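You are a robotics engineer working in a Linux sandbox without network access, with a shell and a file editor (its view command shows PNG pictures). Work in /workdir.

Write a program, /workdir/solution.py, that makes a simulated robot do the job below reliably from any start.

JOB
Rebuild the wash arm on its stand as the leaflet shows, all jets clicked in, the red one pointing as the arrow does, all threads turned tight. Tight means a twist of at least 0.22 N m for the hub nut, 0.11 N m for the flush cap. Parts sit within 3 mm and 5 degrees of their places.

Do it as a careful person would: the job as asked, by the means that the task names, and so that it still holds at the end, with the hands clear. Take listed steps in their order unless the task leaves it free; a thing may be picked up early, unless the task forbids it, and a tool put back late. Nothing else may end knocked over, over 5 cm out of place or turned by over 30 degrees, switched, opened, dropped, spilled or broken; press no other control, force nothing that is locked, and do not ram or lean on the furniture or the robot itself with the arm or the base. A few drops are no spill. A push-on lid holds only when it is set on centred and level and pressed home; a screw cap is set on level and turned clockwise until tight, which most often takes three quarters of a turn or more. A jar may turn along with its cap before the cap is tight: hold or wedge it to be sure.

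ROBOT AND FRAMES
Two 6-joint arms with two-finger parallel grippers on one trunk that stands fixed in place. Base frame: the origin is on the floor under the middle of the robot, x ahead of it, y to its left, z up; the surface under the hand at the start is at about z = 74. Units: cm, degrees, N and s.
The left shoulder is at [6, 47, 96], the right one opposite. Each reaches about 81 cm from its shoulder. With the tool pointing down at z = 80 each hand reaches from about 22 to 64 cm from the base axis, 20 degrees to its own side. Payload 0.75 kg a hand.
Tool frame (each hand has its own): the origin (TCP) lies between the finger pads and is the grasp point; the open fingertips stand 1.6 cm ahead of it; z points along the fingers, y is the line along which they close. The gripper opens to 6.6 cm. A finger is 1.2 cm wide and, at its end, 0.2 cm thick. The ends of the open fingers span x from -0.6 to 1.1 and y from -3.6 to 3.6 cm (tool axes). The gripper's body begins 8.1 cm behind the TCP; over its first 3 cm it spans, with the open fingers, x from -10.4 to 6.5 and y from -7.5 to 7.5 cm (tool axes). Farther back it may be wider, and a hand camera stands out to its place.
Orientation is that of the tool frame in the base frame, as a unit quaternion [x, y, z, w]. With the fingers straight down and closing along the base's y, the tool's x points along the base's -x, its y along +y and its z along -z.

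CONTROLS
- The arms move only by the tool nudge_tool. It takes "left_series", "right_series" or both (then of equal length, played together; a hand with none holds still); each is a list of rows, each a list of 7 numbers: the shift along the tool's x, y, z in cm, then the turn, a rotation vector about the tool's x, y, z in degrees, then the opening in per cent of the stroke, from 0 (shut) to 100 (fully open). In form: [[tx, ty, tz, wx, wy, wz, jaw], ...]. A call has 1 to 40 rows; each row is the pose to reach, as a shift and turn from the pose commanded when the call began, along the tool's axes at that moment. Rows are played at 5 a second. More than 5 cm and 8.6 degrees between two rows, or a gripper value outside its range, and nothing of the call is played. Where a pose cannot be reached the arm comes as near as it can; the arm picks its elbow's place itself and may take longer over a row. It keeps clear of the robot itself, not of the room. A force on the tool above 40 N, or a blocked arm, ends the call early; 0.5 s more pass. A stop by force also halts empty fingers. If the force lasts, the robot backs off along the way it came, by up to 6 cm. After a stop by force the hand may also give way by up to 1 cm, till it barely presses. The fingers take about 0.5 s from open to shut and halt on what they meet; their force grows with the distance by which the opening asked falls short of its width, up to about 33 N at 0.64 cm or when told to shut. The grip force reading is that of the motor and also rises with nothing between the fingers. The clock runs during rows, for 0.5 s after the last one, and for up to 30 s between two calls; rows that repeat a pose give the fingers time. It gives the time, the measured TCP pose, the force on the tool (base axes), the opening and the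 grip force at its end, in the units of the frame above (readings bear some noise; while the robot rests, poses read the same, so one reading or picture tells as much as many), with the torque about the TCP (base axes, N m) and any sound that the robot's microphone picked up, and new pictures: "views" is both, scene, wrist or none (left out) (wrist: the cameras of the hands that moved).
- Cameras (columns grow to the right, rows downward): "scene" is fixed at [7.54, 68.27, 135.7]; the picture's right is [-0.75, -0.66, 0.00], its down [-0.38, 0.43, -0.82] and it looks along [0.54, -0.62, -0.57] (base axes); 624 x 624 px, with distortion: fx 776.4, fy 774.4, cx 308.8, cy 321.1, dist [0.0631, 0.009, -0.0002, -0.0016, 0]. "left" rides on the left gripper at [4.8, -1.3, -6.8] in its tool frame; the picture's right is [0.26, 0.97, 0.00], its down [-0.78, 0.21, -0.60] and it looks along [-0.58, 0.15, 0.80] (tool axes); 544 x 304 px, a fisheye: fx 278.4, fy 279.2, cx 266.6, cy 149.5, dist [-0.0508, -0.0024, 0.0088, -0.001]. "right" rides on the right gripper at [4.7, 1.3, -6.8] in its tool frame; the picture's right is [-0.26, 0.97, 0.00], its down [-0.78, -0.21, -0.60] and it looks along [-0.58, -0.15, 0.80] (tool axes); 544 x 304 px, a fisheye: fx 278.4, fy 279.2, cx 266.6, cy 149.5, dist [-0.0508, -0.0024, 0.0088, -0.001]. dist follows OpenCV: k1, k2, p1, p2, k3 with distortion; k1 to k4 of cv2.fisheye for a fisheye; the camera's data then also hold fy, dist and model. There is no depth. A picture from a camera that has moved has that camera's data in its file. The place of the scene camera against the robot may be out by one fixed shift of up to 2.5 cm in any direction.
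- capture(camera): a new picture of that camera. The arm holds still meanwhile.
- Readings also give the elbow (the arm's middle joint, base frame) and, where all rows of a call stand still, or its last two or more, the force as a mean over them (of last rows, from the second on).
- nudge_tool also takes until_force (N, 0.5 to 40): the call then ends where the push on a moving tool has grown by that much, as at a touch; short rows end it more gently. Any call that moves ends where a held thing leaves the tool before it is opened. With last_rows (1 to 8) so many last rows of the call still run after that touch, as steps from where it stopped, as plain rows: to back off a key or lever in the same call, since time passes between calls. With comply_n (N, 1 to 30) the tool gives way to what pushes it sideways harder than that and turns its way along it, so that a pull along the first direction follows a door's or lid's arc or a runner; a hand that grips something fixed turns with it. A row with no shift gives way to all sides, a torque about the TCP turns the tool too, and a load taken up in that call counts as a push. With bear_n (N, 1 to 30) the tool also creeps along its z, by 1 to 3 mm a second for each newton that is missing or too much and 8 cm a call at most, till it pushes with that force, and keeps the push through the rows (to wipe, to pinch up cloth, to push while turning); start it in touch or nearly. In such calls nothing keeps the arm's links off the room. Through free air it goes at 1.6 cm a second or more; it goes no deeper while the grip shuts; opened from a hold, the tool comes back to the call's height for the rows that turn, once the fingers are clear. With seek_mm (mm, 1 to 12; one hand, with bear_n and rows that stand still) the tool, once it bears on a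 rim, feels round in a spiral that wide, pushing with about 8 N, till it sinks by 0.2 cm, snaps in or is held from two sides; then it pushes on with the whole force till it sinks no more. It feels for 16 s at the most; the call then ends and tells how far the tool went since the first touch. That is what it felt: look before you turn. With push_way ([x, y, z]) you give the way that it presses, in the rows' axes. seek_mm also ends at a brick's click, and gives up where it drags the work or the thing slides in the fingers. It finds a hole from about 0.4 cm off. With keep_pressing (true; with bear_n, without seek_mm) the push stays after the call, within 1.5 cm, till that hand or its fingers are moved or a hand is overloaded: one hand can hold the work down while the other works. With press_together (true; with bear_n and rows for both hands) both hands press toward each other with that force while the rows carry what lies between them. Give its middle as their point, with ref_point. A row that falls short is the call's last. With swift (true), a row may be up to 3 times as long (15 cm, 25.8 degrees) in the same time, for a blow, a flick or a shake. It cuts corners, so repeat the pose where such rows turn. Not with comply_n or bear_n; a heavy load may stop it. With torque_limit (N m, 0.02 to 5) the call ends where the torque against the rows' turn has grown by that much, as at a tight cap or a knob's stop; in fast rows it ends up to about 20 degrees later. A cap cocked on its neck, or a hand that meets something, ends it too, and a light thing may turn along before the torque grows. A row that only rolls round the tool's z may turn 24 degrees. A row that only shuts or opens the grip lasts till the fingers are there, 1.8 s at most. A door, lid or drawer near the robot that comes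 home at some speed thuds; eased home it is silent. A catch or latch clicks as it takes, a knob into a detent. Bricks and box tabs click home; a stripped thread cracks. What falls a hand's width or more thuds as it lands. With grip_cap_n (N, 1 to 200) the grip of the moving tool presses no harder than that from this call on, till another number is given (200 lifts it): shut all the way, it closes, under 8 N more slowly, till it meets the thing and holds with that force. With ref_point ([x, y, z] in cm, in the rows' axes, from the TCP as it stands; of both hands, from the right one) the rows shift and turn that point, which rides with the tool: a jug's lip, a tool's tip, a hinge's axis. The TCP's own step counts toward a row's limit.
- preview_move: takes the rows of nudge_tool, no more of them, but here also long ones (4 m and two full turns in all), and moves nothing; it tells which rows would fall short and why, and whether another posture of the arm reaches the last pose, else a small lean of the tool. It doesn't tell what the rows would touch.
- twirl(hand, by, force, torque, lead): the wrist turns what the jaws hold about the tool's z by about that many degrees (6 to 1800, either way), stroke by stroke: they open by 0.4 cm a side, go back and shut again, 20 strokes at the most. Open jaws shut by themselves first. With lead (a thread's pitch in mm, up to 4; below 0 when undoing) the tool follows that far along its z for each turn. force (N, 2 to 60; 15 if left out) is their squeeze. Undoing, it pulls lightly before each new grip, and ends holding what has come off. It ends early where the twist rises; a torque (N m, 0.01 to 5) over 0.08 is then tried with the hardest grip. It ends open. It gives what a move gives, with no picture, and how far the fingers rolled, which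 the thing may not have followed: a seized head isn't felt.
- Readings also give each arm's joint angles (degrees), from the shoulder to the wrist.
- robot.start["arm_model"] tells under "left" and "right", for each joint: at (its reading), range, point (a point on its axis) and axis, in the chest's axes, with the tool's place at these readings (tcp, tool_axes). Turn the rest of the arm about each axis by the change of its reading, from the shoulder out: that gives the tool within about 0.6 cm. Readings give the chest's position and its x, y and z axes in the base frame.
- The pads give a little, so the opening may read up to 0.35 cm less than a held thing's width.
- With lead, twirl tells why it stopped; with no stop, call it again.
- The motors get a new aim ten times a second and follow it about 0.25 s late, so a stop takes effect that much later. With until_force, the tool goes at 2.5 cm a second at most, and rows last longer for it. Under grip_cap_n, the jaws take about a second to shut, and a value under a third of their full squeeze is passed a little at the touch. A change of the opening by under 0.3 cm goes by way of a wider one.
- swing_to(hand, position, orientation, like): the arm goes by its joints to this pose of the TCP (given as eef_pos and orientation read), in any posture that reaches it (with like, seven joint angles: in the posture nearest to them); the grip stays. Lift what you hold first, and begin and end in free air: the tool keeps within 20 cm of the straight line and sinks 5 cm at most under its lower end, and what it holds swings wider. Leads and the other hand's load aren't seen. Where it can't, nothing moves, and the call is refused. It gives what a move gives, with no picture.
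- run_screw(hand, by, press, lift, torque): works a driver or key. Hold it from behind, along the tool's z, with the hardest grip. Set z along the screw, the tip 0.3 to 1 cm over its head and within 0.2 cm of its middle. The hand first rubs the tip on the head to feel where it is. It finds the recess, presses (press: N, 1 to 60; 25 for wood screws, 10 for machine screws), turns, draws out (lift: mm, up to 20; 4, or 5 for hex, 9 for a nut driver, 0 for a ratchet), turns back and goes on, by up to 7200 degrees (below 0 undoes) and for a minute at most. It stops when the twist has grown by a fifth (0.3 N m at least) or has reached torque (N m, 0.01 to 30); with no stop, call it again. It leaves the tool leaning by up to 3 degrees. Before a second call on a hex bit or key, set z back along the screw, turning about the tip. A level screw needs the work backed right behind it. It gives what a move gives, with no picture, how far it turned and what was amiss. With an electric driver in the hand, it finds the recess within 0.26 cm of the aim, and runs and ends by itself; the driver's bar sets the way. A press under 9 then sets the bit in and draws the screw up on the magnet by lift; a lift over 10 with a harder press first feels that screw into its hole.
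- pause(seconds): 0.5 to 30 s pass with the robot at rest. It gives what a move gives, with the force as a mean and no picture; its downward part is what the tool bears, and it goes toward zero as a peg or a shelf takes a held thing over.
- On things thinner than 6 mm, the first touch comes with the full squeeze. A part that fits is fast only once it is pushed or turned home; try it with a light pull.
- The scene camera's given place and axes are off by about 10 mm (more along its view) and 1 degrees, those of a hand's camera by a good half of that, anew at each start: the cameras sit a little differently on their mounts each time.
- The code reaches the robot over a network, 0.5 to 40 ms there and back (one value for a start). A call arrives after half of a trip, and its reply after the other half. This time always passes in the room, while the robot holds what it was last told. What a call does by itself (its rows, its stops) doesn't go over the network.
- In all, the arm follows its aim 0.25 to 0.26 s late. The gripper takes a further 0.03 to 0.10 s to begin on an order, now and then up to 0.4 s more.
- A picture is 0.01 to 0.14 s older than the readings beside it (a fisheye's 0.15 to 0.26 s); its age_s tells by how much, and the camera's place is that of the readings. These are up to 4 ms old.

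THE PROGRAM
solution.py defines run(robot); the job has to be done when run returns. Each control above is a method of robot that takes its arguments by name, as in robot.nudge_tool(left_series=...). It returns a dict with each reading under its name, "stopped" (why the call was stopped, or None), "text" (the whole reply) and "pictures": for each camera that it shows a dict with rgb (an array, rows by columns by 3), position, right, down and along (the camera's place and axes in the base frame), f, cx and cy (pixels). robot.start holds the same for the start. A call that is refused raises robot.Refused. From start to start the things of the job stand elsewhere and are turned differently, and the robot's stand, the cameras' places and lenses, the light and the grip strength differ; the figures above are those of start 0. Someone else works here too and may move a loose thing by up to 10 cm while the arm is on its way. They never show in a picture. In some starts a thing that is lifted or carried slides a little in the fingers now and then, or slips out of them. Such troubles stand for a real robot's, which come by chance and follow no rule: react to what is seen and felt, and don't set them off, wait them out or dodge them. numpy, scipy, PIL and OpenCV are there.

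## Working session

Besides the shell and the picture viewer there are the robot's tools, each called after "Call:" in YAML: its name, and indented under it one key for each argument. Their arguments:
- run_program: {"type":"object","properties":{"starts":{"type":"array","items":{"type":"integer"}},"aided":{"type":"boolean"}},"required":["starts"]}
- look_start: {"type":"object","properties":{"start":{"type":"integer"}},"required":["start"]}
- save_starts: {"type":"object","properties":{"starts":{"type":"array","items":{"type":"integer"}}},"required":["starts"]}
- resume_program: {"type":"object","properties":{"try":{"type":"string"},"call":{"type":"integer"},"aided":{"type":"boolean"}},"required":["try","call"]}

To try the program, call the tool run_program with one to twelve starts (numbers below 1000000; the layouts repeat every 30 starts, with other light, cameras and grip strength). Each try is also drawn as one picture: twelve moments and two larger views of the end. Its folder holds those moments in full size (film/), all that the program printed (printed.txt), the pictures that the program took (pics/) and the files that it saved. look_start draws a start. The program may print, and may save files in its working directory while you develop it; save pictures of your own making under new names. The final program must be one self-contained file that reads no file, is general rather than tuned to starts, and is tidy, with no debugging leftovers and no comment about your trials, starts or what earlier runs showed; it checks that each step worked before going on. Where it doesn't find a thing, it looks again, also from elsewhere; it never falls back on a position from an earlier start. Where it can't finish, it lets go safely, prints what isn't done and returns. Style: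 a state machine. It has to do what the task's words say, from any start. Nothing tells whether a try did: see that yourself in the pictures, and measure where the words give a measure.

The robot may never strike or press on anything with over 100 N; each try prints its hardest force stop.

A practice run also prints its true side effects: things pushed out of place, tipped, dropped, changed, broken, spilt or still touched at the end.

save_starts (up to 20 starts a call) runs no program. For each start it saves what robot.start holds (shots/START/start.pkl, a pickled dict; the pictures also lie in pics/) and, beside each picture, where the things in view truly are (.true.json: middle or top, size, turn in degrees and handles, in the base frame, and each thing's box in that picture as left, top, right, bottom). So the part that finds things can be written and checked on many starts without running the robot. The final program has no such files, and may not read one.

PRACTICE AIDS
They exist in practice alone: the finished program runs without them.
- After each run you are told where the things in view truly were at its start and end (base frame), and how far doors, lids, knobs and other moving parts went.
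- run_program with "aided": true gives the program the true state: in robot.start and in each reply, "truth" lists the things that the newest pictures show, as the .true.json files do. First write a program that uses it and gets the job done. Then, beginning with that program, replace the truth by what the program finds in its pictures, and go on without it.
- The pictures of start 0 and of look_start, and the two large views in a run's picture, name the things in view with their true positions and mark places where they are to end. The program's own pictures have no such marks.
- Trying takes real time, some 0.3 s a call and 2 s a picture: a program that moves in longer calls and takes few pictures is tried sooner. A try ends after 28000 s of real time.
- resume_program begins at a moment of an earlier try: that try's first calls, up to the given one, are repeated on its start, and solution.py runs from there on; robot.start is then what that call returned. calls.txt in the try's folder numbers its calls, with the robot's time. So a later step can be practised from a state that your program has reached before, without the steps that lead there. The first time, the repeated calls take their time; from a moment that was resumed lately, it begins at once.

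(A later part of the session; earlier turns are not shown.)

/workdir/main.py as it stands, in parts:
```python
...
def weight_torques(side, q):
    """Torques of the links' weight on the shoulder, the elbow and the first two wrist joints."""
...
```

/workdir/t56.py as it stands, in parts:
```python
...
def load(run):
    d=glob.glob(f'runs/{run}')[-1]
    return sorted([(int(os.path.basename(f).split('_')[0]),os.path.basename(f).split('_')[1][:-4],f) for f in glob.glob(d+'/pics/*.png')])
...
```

```bash
cd /workdir && cat > t60.py <<'EOF'
import pickle,glob,sys,re,numpy as np
from main import *
np.set_printoptions(precision=1,suppress=True,linewidth=220)
for run in sys.argv[1:]:
    d=glob.glob('runs/'+run)[0]; log=pickle.load(open(d+'/log.pkl','rb'))
    n0=int([re.match(r'\[(\d+)',l).group(1) for l in open(d+'/out.txt') if '] pick wash arm' in l][0])
    print('==',d); shut=False; cnt=0
    for i in range(n0,n0+40):
        name,k,r=log[i]
        if 'left_eef_pos' not in r: continue
        rows=k.get('left_series')
        if rows and rows[-1][6]==0: shut=True
        if shut:
            q=np.array(r['left_joint angles'])
            print(i,name[:5],len(rows or []),np.array(rows[-1][:6]) if rows else '','p',np.array(r['left_eef_pos']),'q',q[[1,2,4,5]],'F',np.array(r['left_wrist_force']),'T',np.array(r['left_wrist_torque']).round(1),'Tg %.1f'%weight_torques('left',np.r_[q[:2],q[3:]] if len(q)==7 else q)[0],(r['stopped'] or '')[:30]); cnt+=1
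            if cnt>9: break
    del log
EOF
python3 t60.py '035*153' '039*213' '035*162' '039*223' '038*187'
```

```text
== runs/035_start153
165 nudge 3 [0. 0. 0. 0. 0. 0.] p [66.7 23.6 77.9] q [64.9  0.  -8.9 59.9] F [-8.7  4.   3.9] T [ 0.  -0.1 -0. ] Tg 9.6 
166 pause 0  p [66.7 23.6 77.9] q [64.9  0.  -8.9 59.9] F [-8.2  3.3  5.2] T [-0.  -0.2 -0.1] Tg 9.6 
168 nudge 4 [-1.8 -0.2 -3.1  0.9 -2.1 -0.1] p [66.4 23.7 78. ] q [64.9  0.  -8.4 61.4] F [  2.2  -1.  -10.1] T [-0.2 -0.2  0. ] Tg 9.6 
169 nudge 5 [ 1.6  0.6 -0.2 -0.2  0.3 -0.1] p [64.9 24.4 78.1] q [59.1  0.  -9.  55.6] F [ 25.1 -10.5 -10. ] T [0.  0.3 0.1] Tg 9.3 
170 nudge 4 [ 1.3  0.6 -0.5 -0.1 -0.  -0.1] p [63.5 25.  78.2] q [ 55.1   0.  -10.   52. ] F [ 19.9  -8.8 -10. ] T [ 0.2  0.2 -0. ] Tg 9.1 
171 nudge 4 [ 1.3  0.6 -0.5 -0.  -0.  -0.1] p [62.1 25.5 78.2] q [ 51.5   0.  -10.6  48.3] F [13.4 -4.8 -9.9] T [-0.2 -0.2 -0. ] Tg 8.8 
172 nudge 4 [ 1.3  0.6 -0.5 -0.  -0.  -0.1] p [60.8 25.9 78.4] q [ 48.5   0.  -11.1  45.9] F [ 17.4  -7.7 -10.4] T [0.1 0.1 0.1] Tg 8.6 
173 nudge 9 [ 1.7  1.  -2.3 -0.3  0.6  0.1] p [58.4 26.8 80.6] q [ 41.6   0.  -11.5  43.9] F [ 4.7 -2.1 -7.3] T [-0.   0.1  0. ] Tg 8.1 
174 pause 0  p [58.4 26.8 80.6] q [ 41.6   0.  -11.7  43.9] F [ 5.1 -1.9 -5.8] T [-0.1  0.1  0. ] Tg 8.1 
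176 nudge 29 [ 20.8 -26.6 -16.9  25.   -4.2  60.3] p [33.4  0.6 89.3] q [26.8  0.   3.1 42.8] F [-1.9  3.3 -5.7] T [ 0. -0.  0.] Tg 7.3 
== runs/039_start213
146 nudge 3 [0. 0. 0. 0. 0. 0.] p [66.8 23.7 78.1] q [58.6  0.  -5.9 45.8] F [-5.7  3.8  3.5] T [-0.1 -0.1  0. ] Tg 9.3 
147 pause 0  p [66.8 23.7 78.1] q [58.6  0.  -6.  45.8] F [-5.9  2.7  4.1] T [-0.1 -0.1 -0. ] Tg 9.3 
149 nudge 4 [-2.2 -0.3 -3.1  0.4 -2.5 -0. ] p [66.5 23.8 78.4] q [58.1  0.  -5.9 47. ] F [ 12.7  -5.4 -11.7] T [-0.2 -0.2  0. ] Tg 9.3 
150 nudge 4 [ 1.7  0.4 -0.4 -0.2  0.3 -0.1] p [65.  24.4 78.4] q [54.3  0.  -6.  43.3] F [ 22.6  -9.6 -10.4] T [0.  0.2 0. ] Tg 9.1 
151 nudge 4 [ 1.3  0.3 -0.6 -0.  -0.  -0. ] p [63.7 24.9 78.5] q [50.9  0.  -6.5 40.1] F [ 20.9  -8.3 -10.6] T [0.  0.2 0.1] Tg 8.8 
152 nudge 4 [ 1.3  0.3 -0.6 -0.  -0.  -0. ] p [62.3 25.5 78.6] q [47.8  0.  -7.  37. ] F [ 19.3  -7.5 -10.4] T [0.  0.3 0. ] Tg 8.6 
153 nudge 4 [ 1.3  0.3 -0.6 -0.  -0.  -0. ] p [60.9 26.  78.8] q [45.   0.  -7.4 34.5] F [ 17.5  -6.5 -10.6] T [0.  0.3 0. ] Tg 8.3 
154 nudge 9 [ 1.6  0.6 -2.5 -0.2  0.7  0. ] p [58.6 26.8 81.2] q [38.2  0.  -8.3 33.1] F [-1.   0.3 -7.4] T [-0.1 -0.2 -0. ] Tg 7.9 
155 pause 0  p [58.6 26.8 81.2] q [38.2  0.  -8.3 33.1] F [ 0.3 -0.1 -6.3] T [-0.1 -0.2 -0.1] Tg 7.9 
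157 nudge 33 [ 18.7 -34.8 -17.7  30.7  -2.2  58.8] p [29.6 -3.6 90.2] q [27.6  0.  10.1 39. ] F [-1.5  1.5 -3. ] T [0.  0.1 0. ] Tg 7.4 
== runs/035_start162
189 nudge 3 [0. 0. 0. 0. 0. 0.] p [71.  25.  78.3] q [ 60.9   0.  -14.4  33.6] F [-16.6   6.4   3.5] T [-0.2 -0.2 -0. ] Tg 9.5 
190 pause 0  p [71.  25.  78.3] q [ 60.9   0.  -14.4  33.7] F [-16.    5.9   4.1] T [-0.2 -0.2 -0. ] Tg 9.5 
192 nudge 4 [-1.9  0.3 -2.3 -0.1 -0.9 -0.3] p [70.5 25.2 78.3] q [ 60.6   0.  -13.8  35.6] F [13.5 -4.3 -9.7] T [-0.  -0.2 -0.1] Tg 9.5 
193 nudge 4 [ 1.2 -0.1 -0.9  0.3 -0.2  0.1] p [69.1 25.6 78.3] q [ 56.7   0.  -14.4  31.4] F [ 23.3  -8.3 -11.1] T [0.  0.2 0. ] Tg 9.2 
194 nudge 5 [ 1.2  0.  -0.9  0.3 -0.   0.1] p [67.7 26.1 78.3] q [ 53.5   0.  -16.3  28.1] F [ 21.8  -7.8 -12.9] T [0.1 0.2 0.1] Tg 9.0 
195 nudge 4 [ 1.2 -0.1 -0.9  0.3 -0.   0.1] p [66.3 26.5 78.4] q [ 50.5   0.  -16.9  25.5] F [ 19.1  -7.8 -12. ] T [0.1 0.2 0.1] Tg 8.8 
196 nudge 4 [ 1.2 -0.  -0.9  0.3  0.   0.1] p [64.8 26.9 78.5] q [ 47.5   0.  -18.5  21.9] F [ 12.   -4.9 -11.1] T [-0.  -0.1 -0.1] Tg 8.5 
197 nudge 9 [ 1.2  0.3 -2.7  0.1  0.7  0.1] p [62.6 27.7 81. ] q [ 40.7   0.  -19.1  20.8] F [ 1.  -0.2 -6. ] T [-0.  -0.2 -0.1] Tg 8.1 
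198 pause 0  p [62.5 27.7 81. ] q [ 40.7   0.  -19.   21. ] F [ 3.  -0.9 -5.2] T [-0.  -0.2 -0.1] Tg 8.1 
200 nudge 33 [  4.8 -43.9 -20.4   8.6  -2.1   8.4] p [ 34.6 -10.7  90.8] q [ 48.1   0.  -32.3  58.7] F [-0.1  0.2 -2.6] T [-0.1  0.1 -0. ] Tg 9.0 
== runs/039_start223
244 nudge 3 [0. 0. 0. 0. 0. 0.] p [71.1 26.1 78.6] q [ 63.4   0.  -15.4  43.4] F [-0.1 -0.2  3.5] T [0.2 0.2 0.1] Tg 9.6 
245 pause 0  p [71.1 26.1 78.6] q [ 63.4   0.  -15.4  43.4] F [-0.4 -0.4  3.7] T [0.2 0.1 0.1] Tg 9.6 
247 nudge 4 [-2.3 -0.  -2.6  0.2 -1.7 -0.3] p [70.8 26.2 78.6] q [ 63.2   0.  -14.7  44.7] F [ 12.1  -4.2 -10.5] T [-0.  -0.3 -0. ] Tg 9.6 
248 nudge 5 [ 1.4  0.2 -0.7  0.1  0.1  0.1] p [69.5 26.7 78.7] q [ 59.1   0.  -15.5  41.3] F [ 23.8  -9.2 -11.5] T [0.  0.2 0.1] Tg 9.4 
== runs/038_start187
152 nudge 3 [0. 0. 0. 0. 0. 0.] p [61.9 12.3 78.8] q [63.7  0.  30.1 55.6] F [-1.   1.1  2.4] T [ 0.   0.3 -0.2] Tg 9.5 
153 pause 0  p [61.9 12.3 78.8] q [63.7  0.  30.1 55.6] F [-0.3  1.   2.9] T [ 0.1  0.3 -0.2] Tg 9.5 
155 nudge 4 [ 1.8  0.2 -2.4  0.5  1.2  0.7] p [61.6 12.5 79. ] q [63.3  0.  29.6 56.7] F [ 23.6  -9.9 -10.9] T [-0.   0.3 -0.1] Tg 9.5 
156 nudge 4 [-1.4  0.7 -0.4  0.3 -0.2 -0.5] p [60.3 13.3 79. ] q [58.9  0.  30.8 52.9] F [ 20.9 -10.4  -9.8] T [ 0.1  0.2 -0.1] Tg 9.3 
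157 nudge 4 [-1.2  0.7 -0.6  0.4 -0.1 -0.3] p [59.1 14.1 79. ] q [55.1  0.  32.  49.5] F [21.8 -9.4 -9.8] T [ 0.2  0.2 -0.2] Tg 9.0 
158 nudge 4 [-1.2  0.7 -0.6  0.3 -0.1 -0.3] p [58.2 14.8 80. ] q [50.7  0.  34.4 46. ] F [-5.   1.9  0. ] T [-0.1 -0.2  0.2] Tg 8.8 stopped in row 4 (left hand): 
159 nudge 2 [ 0.7 -0.1 -0.8  0.7  0.9  0.3] p [58.3 14.8 80. ] q [50.7  0.  34.5 45.5] F [18.3 -7.5 -5.3] T [ 0.1  0.2 -0.2] Tg 8.8 
160 nudge 3 [0. 0. 0. 0. 0. 0.] p [58.3 14.9 80. ] q [50.6  0.  34.3 45.7] F [ 5.3 -2.9 -5.8] T [-0.1 -0.2  0.1] Tg 8.8 
161 nudge 8 [ 2.7  0.6 -4.3 -0.5  0.3  0.3] p [58.3 14.8 86. ] q [44.8  0.  32.2 50.8] F [-7.   1.9 -1.2] T [-0.1 -0.2  0.1] Tg 8.6 
162 nudge 35 [  -4.4    0.9   -0.2   40.4   -2.2 -164.3] p [55.6 17.9 83.7] q [53.3  0.   7.5 77.8] F [-4.7  2.8 -2.3] T [-0.2 -0.2  0. ] Tg 9.0 
```

```bash
cd /workdir; wc -l src/*.py
```

```text
   175 src/a_base.py
   148 src/b_camera.py
   217 src/c_arm.py
   196 src/d_shapes.py
   323 src/e_fit.py
   285 src/f_find.py
   396 src/g_plan.py
   731 src/h_job.py
  2471 total
```

```bash
cd /workdir; cat src/h_job.py
```

```text
# ---------------------------------------------------------------- the job

# Poses of the left hand's survey, mirrored for the right: x, y, z, yaw, pitch, roll and the opening.
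# The last two, with the fingers half shut, serve the calibration.
SURVEY = [(43, 10, 97, -145, -10, -5, STROKE), (50, 22, 92, -90, -15, 0, STROKE), (56, 29, 94, -65, -10, -5, STROKE),
          (54, 23, 93, -60, -5, 0, STROKE), (30, 3, 94, -15, -15, 0, STROKE), (30, 32, 94, -15, -10, -5, STROKE),
          (56, 37, 94, 25, 0, 0, STROKE), (57, 39, 95, 55, -10, 0, STROKE), (53, 35, 94, 70, -15, 0, STROKE),
          (46, 32, 94, 135, -15, -5, STROKE), (44, 24, 88, 10, 12, 15, 2.5), (42, 18, 86, -50, 10, -15, 2.5)]
SEARCH_SHIFTS = np.array([(0, 0, 0, 0), (-4, 4, 0, -25), (-1, -4, 1, -12)])     # of x, y, z and yaw, search by search
HOVER, PECK = 0.35, 0.6
MOST_SETBACKS = 6
BORNE_OUT = 0.35    # the support from which a fit is believed
PICTURE_TOP = 1.6   # of what begins beyond this x of the tool, the camera sees too little

# How far a held part may be from where it is thought to be: along the pads, across them and upward, and its turns.
GRIPPED = (0.2, 0.03, 0.002, 1.0, 2.0, 3.0)
CARRIED = (0.002, 0.03, 0.2, 1.0, 2.0, 3.0)
SLIPPED = (0.25, 0.04, 0.25, 2.0, 10.0, 8.0)

# Where a part that doesn't enter is tried next: away from the arm's shoulder, and to the side.
ASIDES = [(0, 0), (0, 0), (-0.15, 0), (-0.1, 0.15), (-0.1, -0.15), (0.15, 0), (-0.27, 0)]


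class Job:
    """The state machine: each state is a method that gives the next state."""

    def __init__(self, robot):
        self.robot, self.arms = robot, [Arm(robot, side) for side in SIGN]
        self.things, self.doubted, self.fitted = [], set(), {}
        self.setbacks, self.moves, self.surveys, self.searches = Counter(), Counter(), 0, 0
        self.arm, self.seat, self.ground = self.arms[0], SEATS[0], None
        self.part = self.grasp = self.held = self.origin = self.purpose = None
        self.shift = self.spots = self.spin = self.freed = None

    def run(self):
        state = self.survey
        while state:
            state = self.step(state)
        undone = [seat.kind.name for seat in SEATS if seat not in self.fitted]
        print("Not done: " + ", ".join(undone) if undone else "The wash arm is rebuilt.")

    def step(self, state):
        try:
            return state()
        except (Trouble, self.robot.Refused, np.linalg.LinAlgError) as trouble:
            print(f"{self.seat.kind.name}, {state.__name__}: {trouble}")
            self.setbacks.update([self.seat, self.part])
            if state == self.pick:
                self.part.missed.append(self.grasp.tool.R)
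            if state in (self.insert, self.lower, self.click, self.screw) and self.setbacks[self.seat] > 1:
                self.doubted.add(self.stand)
            if self.setbacks[self.seat] <= MOST_SETBACKS + 3:
                return self.recover
            return None if state == self.give_up else self.give_up

    # ---- what is known

    def known(self, kind):
        return [thing for thing in self.things if thing.kind is kind]

    def loose(self, *kinds):
        return [thing for thing in self.things if thing.kind in kinds and thing not in self.fitted.values()]

    def others(self, *things):
        return [thing for thing in self.things if thing not in things]

    @property
    def stand(self):
        return self.known(STAND)[0]

    def place(self, height=0.0):
        """The point at this height over the stand's foot on the axis of the present seat."""
        return self.stand.pose.place([self.seat.x, 0, height])

    def move_stand(self, pose):
        """Takes the stand, with all that is fitted on it, to be at this pose."""
        self.stand.pose = pose
        for seat, part in self.fitted.items():
            part.pose = pose @ flat(seat.x, 0, 0, seat.height)

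    def unclicked(self):
        """How many of the fitted jets aren't held by their catches, as the sounds tell."""
        return sum(seat.kind in JETS for seat in self.fitted) - sum(arm.clicks for arm in self.arms)

    def at_seat(self):
        """Whether the part was last known to be on its seat's axis."""
        return norm((self.part.pose.p - self.place())[:2]) < 0.5 and self.part.pose.p[2] > TABLE + 3

    # ---- looking

    def use(self, arm):
        """Makes room for an arm."""
        self.arm = arm
        for other in self.arms:
            if other is not arm:
                other.park()

    def tour(self, poses):
        views = []
        for arm in self.arms:
            self.use(arm)
            arm.travel(arm.reachable(arm.tool + Z * max(0.0, 93 - arm.tool.p[2])))
            s = SIGN[arm.side]
            for x, y, z, yaw, pitch, roll, opening in poses:
                arm.go(Pose((x, y * s, z), downward(yaw * s, pitch, roll * s)), opening=opening, step=4.0)
                arm.resync()
                views.append(arm.look())
        return views

    def inspect(self, point, distance, sides=(-45, 45)):
        """Pictures of a place from several sides, by the nearer hand."""
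        self.use(min(self.arms, key=lambda arm: arm.distance(point) - 8 * (arm is self.arm)))
        arm, views = self.arm, []
        for side in sides:
            tool = viewpoint(arm, point, arm.bearing(point) + side, distance, cloud_of(self.things))
            if tool:
                arm.travel(tool, STROKE)
                views.append(arm.look())
        return views

    def see_stand(self, views, slack):
        """Refits the stand, which may be off by slack, by what carries the present seat. Gives how well that shows."""
        self.move_stand(flat(*self.stand.pose.p[:2], self.stand.pose.yaw))
        carrier = self.known(self.seat.carrier)[0]
        borne = [part for seat, part in self.fitted.items()
                 if carrier.kind is WASH_ARM and seat.kind in (NUT, CAP, JET) and seat is not self.seat]
        whole = carrier.bearing(borne)
        whole.expect((slack, slack, 0.1, 0.3, 0.3, 4 * slack), pivot=whole.pose.local(self.place(DECK)))
        halo = [Thing(HALO, self.part.pose)] if self.held is not None and self.part.kind is CAP else []
        score = refit(whole, views, self.others(carrier, *borne) + halo)
        if score > BORNE_OUT:
            self.move_stand(whole.pose @ carrier.pose.inverse() @ self.stand.pose)
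        return score

    def check_stand(self, views, slack, least=BORNE_OUT):
        if self.see_stand(views, slack) < least:
            self.doubted.add(self.stand)
            raise Trouble("the stand isn't where it was")

    def see_part(self, view):
        """Refits the loose part."""
        part, before = self.part, self.part.pose
        level, tilt = (0.005, 0.5) if before.tilt < 1 and part.kind in PARTS else (0.06, 3.0)
        part.expect((0.2, 0.2, level, tilt, tilt, 1.0 if part.kind is WASH_ARM else 5.0), eye=view.eye.p)
        score = refit(part, [view], self.things)
        if ((score + overlap(part, [view])) / 2 - 0.05 if part.kind.colour else score) < BORNE_OUT:
            part.pose = before
            raise Trouble(f"the {part.kind.name} isn't where it was")

    def see_on_seat(self, part, seat, views, heights):
        """Fits a part from these heights over its seat. Gives its pose in the seat's frame, if it shows there."""
        frame, tries = self.stand.pose @ flat(seat.x, 0, 0, seat.height), []
        for height in heights:
            guess = Thing(part.kind, frame + Z * height, (0.1, 0.1, 0.4, 1.5, 1.5, 1.0 if part.kind is WASH_ARM else 6.0))
            refit(guess, views, self.others(part))
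            tries.append(guess)
        best = best_of(tries, lambda guess: merit(guess, views, self.others(part)))[0]
        return frame.inverse() @ best.pose if best.score > BORNE_OUT else None

    def see_held(self, view, usual=CARRIED):
        """Refits the part between the fingers; gives whether it shows there."""
        part, across, up = self.part, view.tool.R[:, 1], way_out(view.tool)
        if part.kind is WASH_ARM:
            usual = (0.2, 0.03, 0.12, 1.0, 4.0, 3.0)
        fits = []
        for spread, slid, doubt in ((usual, 0, 0), (SLIPPED, 0, 0.1), (SLIPPED, 0.6, 0.12)):
            part.pose = view.tool @ self.held + -up * slid
            part.expect(spread, np.c_[np.cross(across, up), across, up],
                        self.held.local([PAD_MIDDLE, 0, FINGERTIP - 0.5]), view.eye.p)
            fits.append((refit(part, [view], self.things) - doubt, part.pose))
            score, pose = max(fits, key=lambda result: result[0])
            if doubt and score > 0.5:
                break
        if score > 0.25:
            self.held = view.tool.inverse() @ pose
        part.pose = view.tool @ self.held
        return score > 0.25

    # ---- handling

    def grip(self):
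        """Shuts the fingers on the part and checks that they have it."""
        self.arm.grip(0.0)
        if abs(self.arm.width + 0.1 - 2 * GRIPS[self.part.kind].radius) > 0.4:
            raise Trouble(f"the fingers have shut to {self.arm.width} cm on the {self.part.kind.name}")

    def release(self):
        """Opens the fingers as wide as there is room for."""
        width, points = 2 * GRIPS[self.part.kind].radius, cloud_of(self.others(self.part))
        gaps = {opening: clearance_from_above(self.arm.tool, width + 0.9, opening, points)
                for opening in width + np.array([0.9, 1.2, 1.5, 1.8, 2.2])}
        self.arm.grip(max(opening for opening, gap in gaps.items() if gap >= min(0.3, max(gaps.values()) - 0.03)))
        self.held = None

    def reach_for(self, see):
        """Brings the open fingers round the thing to be gripped, looking on the way."""
        arm, part, grasp = self.arm, self.part, self.grasp

        def over(rise):
            tool = part.pose @ grasp.held.inverse()
            return tool + way_out(tool) * rise
        tips = grasp.tool.place([PAD_MIDDLE, 0, FINGERTIP])[2]
        rise = min(2.5, part.cloud[:, 2].max() - tips + 0.4)
        arm.travel(arm.reachable(over(rise + 4.5)), grasp.opening)
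        if arm.tool.local(part.cloud)[:, 0].min() < PICTURE_TOP:
            see(arm.look())
        arm.go(arm.reachable(over(rise + 1.5)))
        for attempt in range(4):
            arm.land(over(rise), 0.12, 3)
            if attempt < 2:
                see(arm.look())
            if attempt or norm((over(rise).p - arm.tool.p)[:2]) < 0.2:
                arm.sink(over(0))
                if (abs(arm.tool.local(over(0).p)) < (0.25, 0.35, 0.22)).all() or attempt == 3:
                    break
                arm.go(arm.reachable(over(rise + 0.5)), step=1.0)

    def lift(self, rise):
        """Lifts the held part. Far out the shoulder can't raise the wash arm, so that is drawn nearer first."""
        arm, start = self.arm, self.arm.tool
        inward, drawn = -turn(Z * arm.bearing(start.p))[:, 0], 0.0
        if self.part.kind is WASH_ARM:
            for drawn in np.arange(0, 6.1, 1.5):
                arm.go(arm.reachable(start + Z * 1.2 + inward * drawn), step=0.8, relax=False)
                if arm.tool.p[2] > start.p[2] + 0.6:
                    break
            drawn += min(2.5, 5 * overload(arm, arm.tool) + drawn)
        arm.go(arm.reachable(start + Z * rise + inward * drawn), step=0.7)
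        arm.resync()

    def sight(self):
        """Takes a picture and checks that the part is still held."""
        view = self.arm.look()
        if not self.see_held(view):
            raise Trouble(f"the {self.part.kind.name} doesn't show between the fingers")
        return [view]

    def carry(self, goal):
        """Takes the held part up, across and down to a tool pose; the wash arm is kept level."""
        arm = self.arm
        if self.part.kind is not WASH_ARM:
            return arm.travel(arm.reachable(goal))
        path = swept(arm, *[tool + Z * (TRAVEL_HEIGHT + 1 - tool.p[2]) for tool in (arm.tool, goal)])
        if path is None:
            raise Trouble("the wash arm can't be kept level on its way")
        arm.go(*path, arm.reachable(goal), step=2.0)
        arm.resync()

    def tool_at(self, height, aside=0 * Z):
        """The tool's pose that has the held part at this height over the present seat."""
        return self.stand.pose @ flat(self.seat.x, 0, self.spin, height) @ self.held.inverse() + aside

    def height(self):
        return self.stand.pose.local(self.arm.tool.place(self.held.p))[2]

    # ---- states: finding things and deciding

    def survey(self):
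        """Calibrates the arms and finds the things; anew if something big was moved meanwhile."""
        for arm in self.arms:
            arm.forget()
        views = self.tour(SURVEY)
        self.things, self.surveys = take_stock(views), self.surveys + 1
        self.doubted = {thing for thing in self.loose(*PARTS) if thing.pose.tilt > 1}
        sound = (len(self.things) >= sum(INVENTORY.values()) - 2
                 and all(stood_still(thing, views, self.things) for thing in self.loose(STAND, ARM_BOARD)))
        return self.choose if sound or self.surveys > 2 else self.survey

    def search(self):
        """Looks over the whole counter anew, from other places each time, for all that isn't fitted."""
        self.searches += 1
        views = self.tour(SURVEY[:-2] + np.r_[SEARCH_SHIFTS[self.searches % len(SEARCH_SHIFTS)], 0, 0, 0])
        if not self.fitted:
            self.things = []
        elif self.stand in self.doubted:
            self.refind_stand(views, COUNTER)
        self.things, self.doubted = self.others(*self.loose(WASH_ARM, *PARTS)), set()
        for kind, count in INVENTORY.items():
            if len(self.known(kind)) < count:
                self.things += find(kind, views, COUNTER, self.things, count - len(self.known(kind)))
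        if not (self.known(STAND) and self.loose(self.seat.kind)):
            raise Trouble(f"the stand or the {self.seat.kind.name} is nowhere to be seen")
        return self.choose

    def refind_stand(self, views, area):
        found = find(STAND, views, area, self.others(self.stand, *self.fitted.values()))
        if found:
            pose = found[0].pose
            self.move_stand(pose @ flat(0, 0, 180 * (abs(wrap(pose.yaw - self.stand.pose.yaw)) > 90), 0))
            self.doubted.discard(self.stand)
        return found

    def look_again(self):
        """Looks for a thing in doubt from nearby, then from farther off."""
        thing = self.stand if self.stand in self.doubted else self.part
        for distance, reach, sides in ((17, 4, (-45, 45)), (26, 15, (-70, 0, 70)))[thing is self.stand:]:
            views, area = self.inspect(thing.middle, distance, sides), around(thing.middle, reach)
            if thing is self.stand:
                if self.refind_stand(views, area):
                    return self.choose
            elif views:
                if self.near_seat(views):
                    self.doubted.discard(thing)
                    return self.choose
                for found in find(thing.kind, views, area, self.others(thing)):
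< truncated lines 308-416 >
...hift, self.loose(*BOARDS))]
        return self.pick

    def plan_move(self, obstacles, most):
        """Chooses a grasp and free spots for the part, to stand upright if that can be. Gives the grasp or None."""
        part = self.part
        seat = next(seat for seat in SEATS if seat.kind is part.kind and seat not in self.fitted)
        place = self.stand.pose.place([seat.x, 0, 0]) + self.shift
        fitter = min(self.arms, key=lambda arm: arm.distance(place))
        taken_points, near = np.r_[cloud_of(self.others(part)), self.ground], (place + part.middle) / 2

        def choices():
            yield free_spots([fitter], taken_points, near)
            spots = free_spots(self.arms, taken_points, near)
            yield spots
            if part.pose.tilt > 40:
                yield beds(self.arms, part.kind, spots[:30], obstacles)
            if part.pose.tilt > 120:
                yield [(*spot, yaw) for spot in spots[:30] for yaw in range(0, 360, 45)]
        for self.spots in choices():
            self.grasp = plan_rest(self.arms, part, self.spots, obstacles, most) if self.spots else None
            if self.grasp:
                break
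        return self.grasp

    # ---- states: moving things

    def drag(self):
        """Draws the stand over the counter, by its collar or by the wash arm's hub."""
        self.moves[STAND] += 1
        self.part = self.fitted.get(SEATS[1], self.stand)
        self.grasp, shift = plan_haul(self.arms, self.part, self.shift, self.others(self.part))
        if self.grasp is None or self.moves[STAND] > 8:
            raise Trouble("the stand can't be brought within reach")
        arm = self.grasp.arm
        self.use(arm)
        self.reach_for(lambda view: self.check_stand([view], 0.3))
        self.grip()
        start, held, force = arm.tool, arm.tool.inverse() @ self.stand.pose, 2.0
        way, length = shift / norm(shift), norm(shift)
        for _ in range(int(length) + 16):
            gone = (arm.tool.p - start.p) @ way
            if gone > length - 0.7:
                break
            aim = start + way * min(length, gone + 2.0)
            pull = (aim.p - arm.tool.p) * [1, 1, 0]
            ease = 4.0 * Z * (arm.tool.p[2] < start.p[2] + 0.3)
            stopped = arm.play([arm.pushing(arm.joints(aim), pull / norm(pull) * force + ease)] * 3)
            force = min(15.0, max(1.0, force - 3 if stopped else force + 0.8 * ((aim.p - arm.tool.p) @ way - 0.5)))
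            if arm.width < 3:
                break
            self.move_stand(flat(*arm.tool.place(held.p)[:2], self.stand.pose.yaw))
        arm.relax()
        self.release()
        arm.withdraw(8.0)
        self.doubted.add(self.stand)
        return self.choose

    def pick(self):
        arm, part = self.grasp.arm, self.part
        self.use(arm)
        arm.snapped = False
        self.reach_for(self.see_part)
        self.grip()
        self.origin, held = part.pose, arm.tool.inverse() @ part.pose
        point = held.place(Z * GRIPS[part.kind].heights[0])
        self.held = held.turned(swing(held.R[:, 2], held.R[:, 2] * [1, 0, 1] / norm(held.R[::2, 2])), point) + -point * Y
        if part.kind in THREADS and self.at_seat():
            self.spin = (self.stand.pose.inverse() @ part.pose).yaw
            return self.screw
        self.see_held(arm.look(), GRIPPED)
        self.lift(3.5)
        self.sight()
        return self.purpose

    def resting_place(self):
        """Where to leave the held part: at a planned spot, at any free one, or where it was taken from."""
        arm, part = self.arm, self.part
        if part.kind is WASH_ARM:
            return self.spots[0] if self.spots else self.origin
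        ground = footprint(self.stand.pose, 24, 13) if self.stand in self.doubted else self.ground
        anywhere = free_spots([arm], np.r_[cloud_of(self.others(part)), ground], arm.tool.p, 20)
        for spots in (self.spots, anywhere, [(*spot, yaw) for spot in anywhere[:5] for yaw in range(0, 360, 60)]):
            pose = stowing(arm, part.kind, self.held, spots, self.others(part))[1]
            if pose:
                return pose
        return self.origin

    def put_down(self):
        arm, part, pose = self.arm, self.part, self.resting_place()
        self.carry(pose @ self.held.inverse() + Z * 3)
        self.see_held(arm.look())
        goal = pose @ self.held.inverse()
        arm.land(goal + Z * 0.4, 0.15, 2)
        arm.sink(goal + Z * -0.25)
        arm.relax()
        part.pose, self.freed = pose, None
        self.release()
        arm.withdraw(5.0)
        if pose.tilt > 1 or part.kind is WASH_ARM:
            self.doubted.add(part)
        return self.choose

    # ---- states: fitting a part

    def insert(self):
        """Brings the held part over its seat, lines it up by sight and tries whether it enters."""
        arm, seat = self.arm, self.seat
        tool = fitting(arm, seat, self.stand.pose, self.held, self.others(self.part), arm.tool, math.inf)[1]
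        if tool is None:
            raise Trouble(f"the {seat.kind.name} can't be fitted as it is held")
        self.spin = (self.stand.pose.inverse() @ tool @ self.held).yaw
        if seat.kind is WASH_ARM and abs(self.spin) > 90:
            self.move_stand(self.stand.pose @ flat(0, 0, 180, 0))
            self.spin = 0.0
        self.line_up()
        for away, aside in ASIDES:
            aside = turn(Z * arm.bearing(self.place())) @ [away, aside, 0]
            self.hover(aside)
            arm.sink(self.tool_at(seat.entry - PECK, aside))
            if self.height() < seat.entry - PECK / 2 or arm.snapped:
                return self.screw if seat.kind in THREADS else self.click if seat.kind in JETS else self.lower
            self.feel_depth()
            arm.go(arm.reachable(self.tool_at(seat.entry + 1.5)), step=0.7)
            arm.resync()
        raise Trouble(f"the {seat.kind.name} doesn't go on")

    def line_up(self):
        """Sights the stand from over the seat. The wash arm would hide it, so that is held to one side."""
        arm, seat, across = self.arm, self.seat, self.stand.pose.R[:, 1]
        beside = across * np.sign(across @ (shoulder(arm.side) - self.place())) * 6.0 * (seat.kind is WASH_ARM)
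        self.carry(self.tool_at(seat.entry + 4.0, beside))
        if self.see_stand(self.sight(), 0.6) < BORNE_OUT:
            arm.go(arm.reachable(self.tool_at(seat.entry + 8.0, beside)))
            self.check_stand(self.sight(), 0.6)
        arm.go(arm.reachable(self.tool_at(seat.entry + 4.0)), arm.reachable(self.tool_at(seat.entry + 2.0)))

    def hover(self, aside):
        """Holds the part just over its seat, till the pictures show it in line."""
        arm, seat = self.arm, self.seat
        play = 0.15 if seat.kind is WASH_ARM else 0.07
        for _ in range(4):
            arm.land(self.tool_at(seat.entry + HOVER, aside), 0.7 * play)
            views = self.sight()
            if seat.kind is not WASH_ARM:
                self.check_stand(views, 0.15, least=0.2)
            if norm((self.tool_at(seat.entry + HOVER, aside).place(self.held.p) - arm.tool.place(self.held.p))[:2]) < play:
                break

    def feel_depth(self):
        """A part that meets its seat too early is farther from the camera than it seemed."""
        ray = self.held.p - camera_mount(self.arm.side, self.arm.errors).p
        early = np.clip(self.height() - self.seat.entry, 0, 0.3)
        if self.seat.kind is not WASH_ARM:
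            self.held = self.held + ray * early / max(-self.arm.tool.R[2] @ ray, 0.5 * norm(ray))

    def lower(self):
        """Slides the bush, the wash arm or the washer down the spindle, and rocks it where it catches."""
        arm, seat = self.arm, self.seat
        for rock in (0, 0, 2, -2, 4, -4):
            arm.go(self.tool_at(seat.height - 0.4).turned(turn(Z * rock), self.place()), step=0.4, relax=False)
            if self.height() < seat.height + 0.25:
                break
        if self.height() > seat.height + 0.8:
            raise Trouble(f"the {seat.kind.name} sticks on the spindle")
        arm.relax()
        self.release()
        return self.check

    def click(self):
        """Presses the jet till it snaps in, and lets go while still pressing."""
        self.push()
        if self.height() > self.seat.height + 0.45 and not self.arm.snapped:
            raise Trouble(f"the {self.seat.kind.name} doesn't go into its hole")
        self.arm.press(4)
        self.release()
        return self.check

    def push(self):
        for force in (5, 8, 11, 14):
            self.arm.press(force)
            if self.arm.snapped:
                break

    def press_home(self):
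        """Presses on the jets with the fingertips, the latest first, till none is unclicked."""
        jets = [(seat, part) for seat, part in self.fitted.items() if seat.kind in JETS]
        for self.seat, self.part in reversed(jets):
            top = self.seat.height + JETS[self.seat.kind]
            arm, R = plan_press(self.arms, self.place(top), self.others(self.part))

            def over(rise):
                return Pose(self.place(top + rise) - R @ [PAD_MIDDLE, 0, FINGERTIP], R)
            self.use(arm)
            arm.travel(arm.reachable(over(4.0)), 3.0, TABLE + top + 3)
            self.check_stand([arm.look()], 0.4)
            arm.go(arm.reachable(over(2.0)), opening=0.0)
            arm.land(over(0.5), 0.1)
            arm.snapped = False
            arm.sink(over(-0.3))
            self.push()
            arm.withdraw(4.0)
            if self.unclicked() <= 0:
                return self.choose
        self.seat, self.part = jets[-1]
        del self.fitted[self.seat]
        raise Trouble("a jet doesn't click in")

    def screw(self):
        """Turns the nut or the cap down, stroke by stroke, and tightens it."""
        arm, seat, thread = self.arm, self.seat, THREADS[self.seat.kind]
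        arm.go(self.tool_at(seat.height + 0.2), step=0.3, relax=False)
        height, grip = self.height(), GRIPS[seat.kind]
        self.part.pose, self.held = arm.tool @ self.held, None
        arm.relax()

        def round_by(angle, lead):
            """Readings along a turn about the seat's axis, clockwise from above."""
            start = flat(*self.place()[:2], arm.tool.yaw, self.place(height)[2]) @ Pose((0, 0, 0), turn(Z * 180) @ DOWN)
            start = start @ Pose((-PAD_MIDDLE, 0, grip.beyond - FINGERTIP - grip.heights[0]))
            return [arm.joints(start.turned(turn(-Z * a), self.place()) + -Z * lead * a / 360)
                    for a in np.linspace(0, angle, 2 + int(abs(angle) / 7.9))[1:]]
        for _ in range(14):
            before = arm.q[5]
            stopped = arm.play([arm.pushing(q, -1.5 * Z) for q in round_by(ROLL_RANGE - before, thread.pitch)],
                               torque_limit=0.12)
            if stopped == OUT_OF_REACH:
                raise Trouble(f"the hand has no room to turn the {seat.kind.name}")
            height = max(seat.height, height - thread.pitch * (arm.q[5] - before) / 360)
            while stopped and arm.twist < thread.twist and arm.q[5] < ROLL_RANGE + 10:
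                arm.run([arm.command + np.eye(6)[5] * np.clip(0.5 + 7 * (thread.twist - arm.twist), 1.0, 3.0)])
            tight = arm.twist >= thread.twist
            arm.relax()
            if tight:
                self.release()
                return self.check
            arm.grip(2 * (grip.radius + 0.7))
            arm.follow(round_by(-ROLL_RANGE - arm.q[5], 0.0))
            self.grip()
        raise Trouble(f"the {seat.kind.name} doesn't get tight")

    def sits(self, part, seat, views):
        """Whether the views show a part at home on its seat; where they show it off, its pose is noted."""
        off = self.see_on_seat(part, seat, views, [0.0])
        if off is None:
            self.doubted.add(part)
            return False
        part.pose = self.stand.pose @ flat(seat.x, 0, 0, seat.height) @ off
        askew = abs(off.yaw) if part.kind in (WASH_ARM, DRIVE_JET) else 0.0
        return norm(off.p[:2]) < 0.5 and off.p[2] < 0.32 and max(off.tilt, askew) < 3.5

    def check(self):
        """Draws the hand back and looks whether the part sits."""
        arm, part, seat = self.arm, self.part, self.seat
        arm.withdraw(5.0)
        part.pose = self.stand.pose @ flat(seat.x, 0, 0, seat.height)
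        views = [arm.look()]
        self.check_stand(views, 0.4)
        if not self.sits(part, seat, views):
            views = self.inspect(part.middle, 15)
            self.check_stand(views, 0.4)
            if not self.sits(part, seat, views):
                raise Trouble(f"the {part.kind.name} doesn't sit")
        self.doubted.discard(part)
        self.fitted[seat], self.moves = part, Counter({STAND: self.moves[STAND]})
        self.move_stand(flat(*self.stand.pose.p[:2], self.stand.pose.yaw))
        return self.choose

    # ---- states: ending and setbacks

    def review(self):
        """Looks along the wash arm once more, whether its caps and jets are all still in place."""
        if self.stand in self.doubted:
            return self.look_again
        for side in (-1, 1):
            views = self.inspect(self.stand.pose.place([9.5 * side, 0, DECK]), 17, (-50, 0, 50))
            for self.seat, self.part in list(self.fitted.items()):
                if self.seat.x * side > 0:
                    self.check_stand(views, 0.3)
                    if not self.sits(self.part, self.seat, views):
                        del self.fitted[self.seat]
                        raise Trouble(f"the {self.part.kind.name} no longer sits")
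        return self.finish

    def finish(self):
        for arm in self.arms:
            arm.park()

    def recover(self):
        """Gets the hand clear. A part that is still held is set down; one that isn't is looked for."""
        arm = self.arm
        arm.relax()
        if self.held is not None:
            self.part.pose = arm.tool @ self.held
            if arm.width > 0.8:
                self.lift(max(1.2, TRAVEL_HEIGHT - arm.tool.p[2]))
                return self.put_down
            self.part.pose.p[2] = min(self.part.pose.p[2], TABLE + (self.seat.height if self.at_seat() else 0))
        self.held = None
        arm.grip(min(STROKE, max(arm.opening, arm.width + 1.0)))
        arm.withdraw(5.0)
        if self.part in self.loose(WASH_ARM, *PARTS):
            self.doubted.add(self.part)
        return self.choose if self.things else self.survey

    def give_up(self):
        """Lowers what is still held till it touches, lets go and draws the hand back."""
        arm = self.arm
        if self.held is not None:
            arm.play([arm.joints(arm.tool + Z * (TABLE - (arm.tool @ self.held).p[2]))], until_force=12)
        arm.grip(min(STROKE, arm.width + 1.5))
        arm.withdraw(6.0)


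def run(robot):
    Job(robot).run()
```

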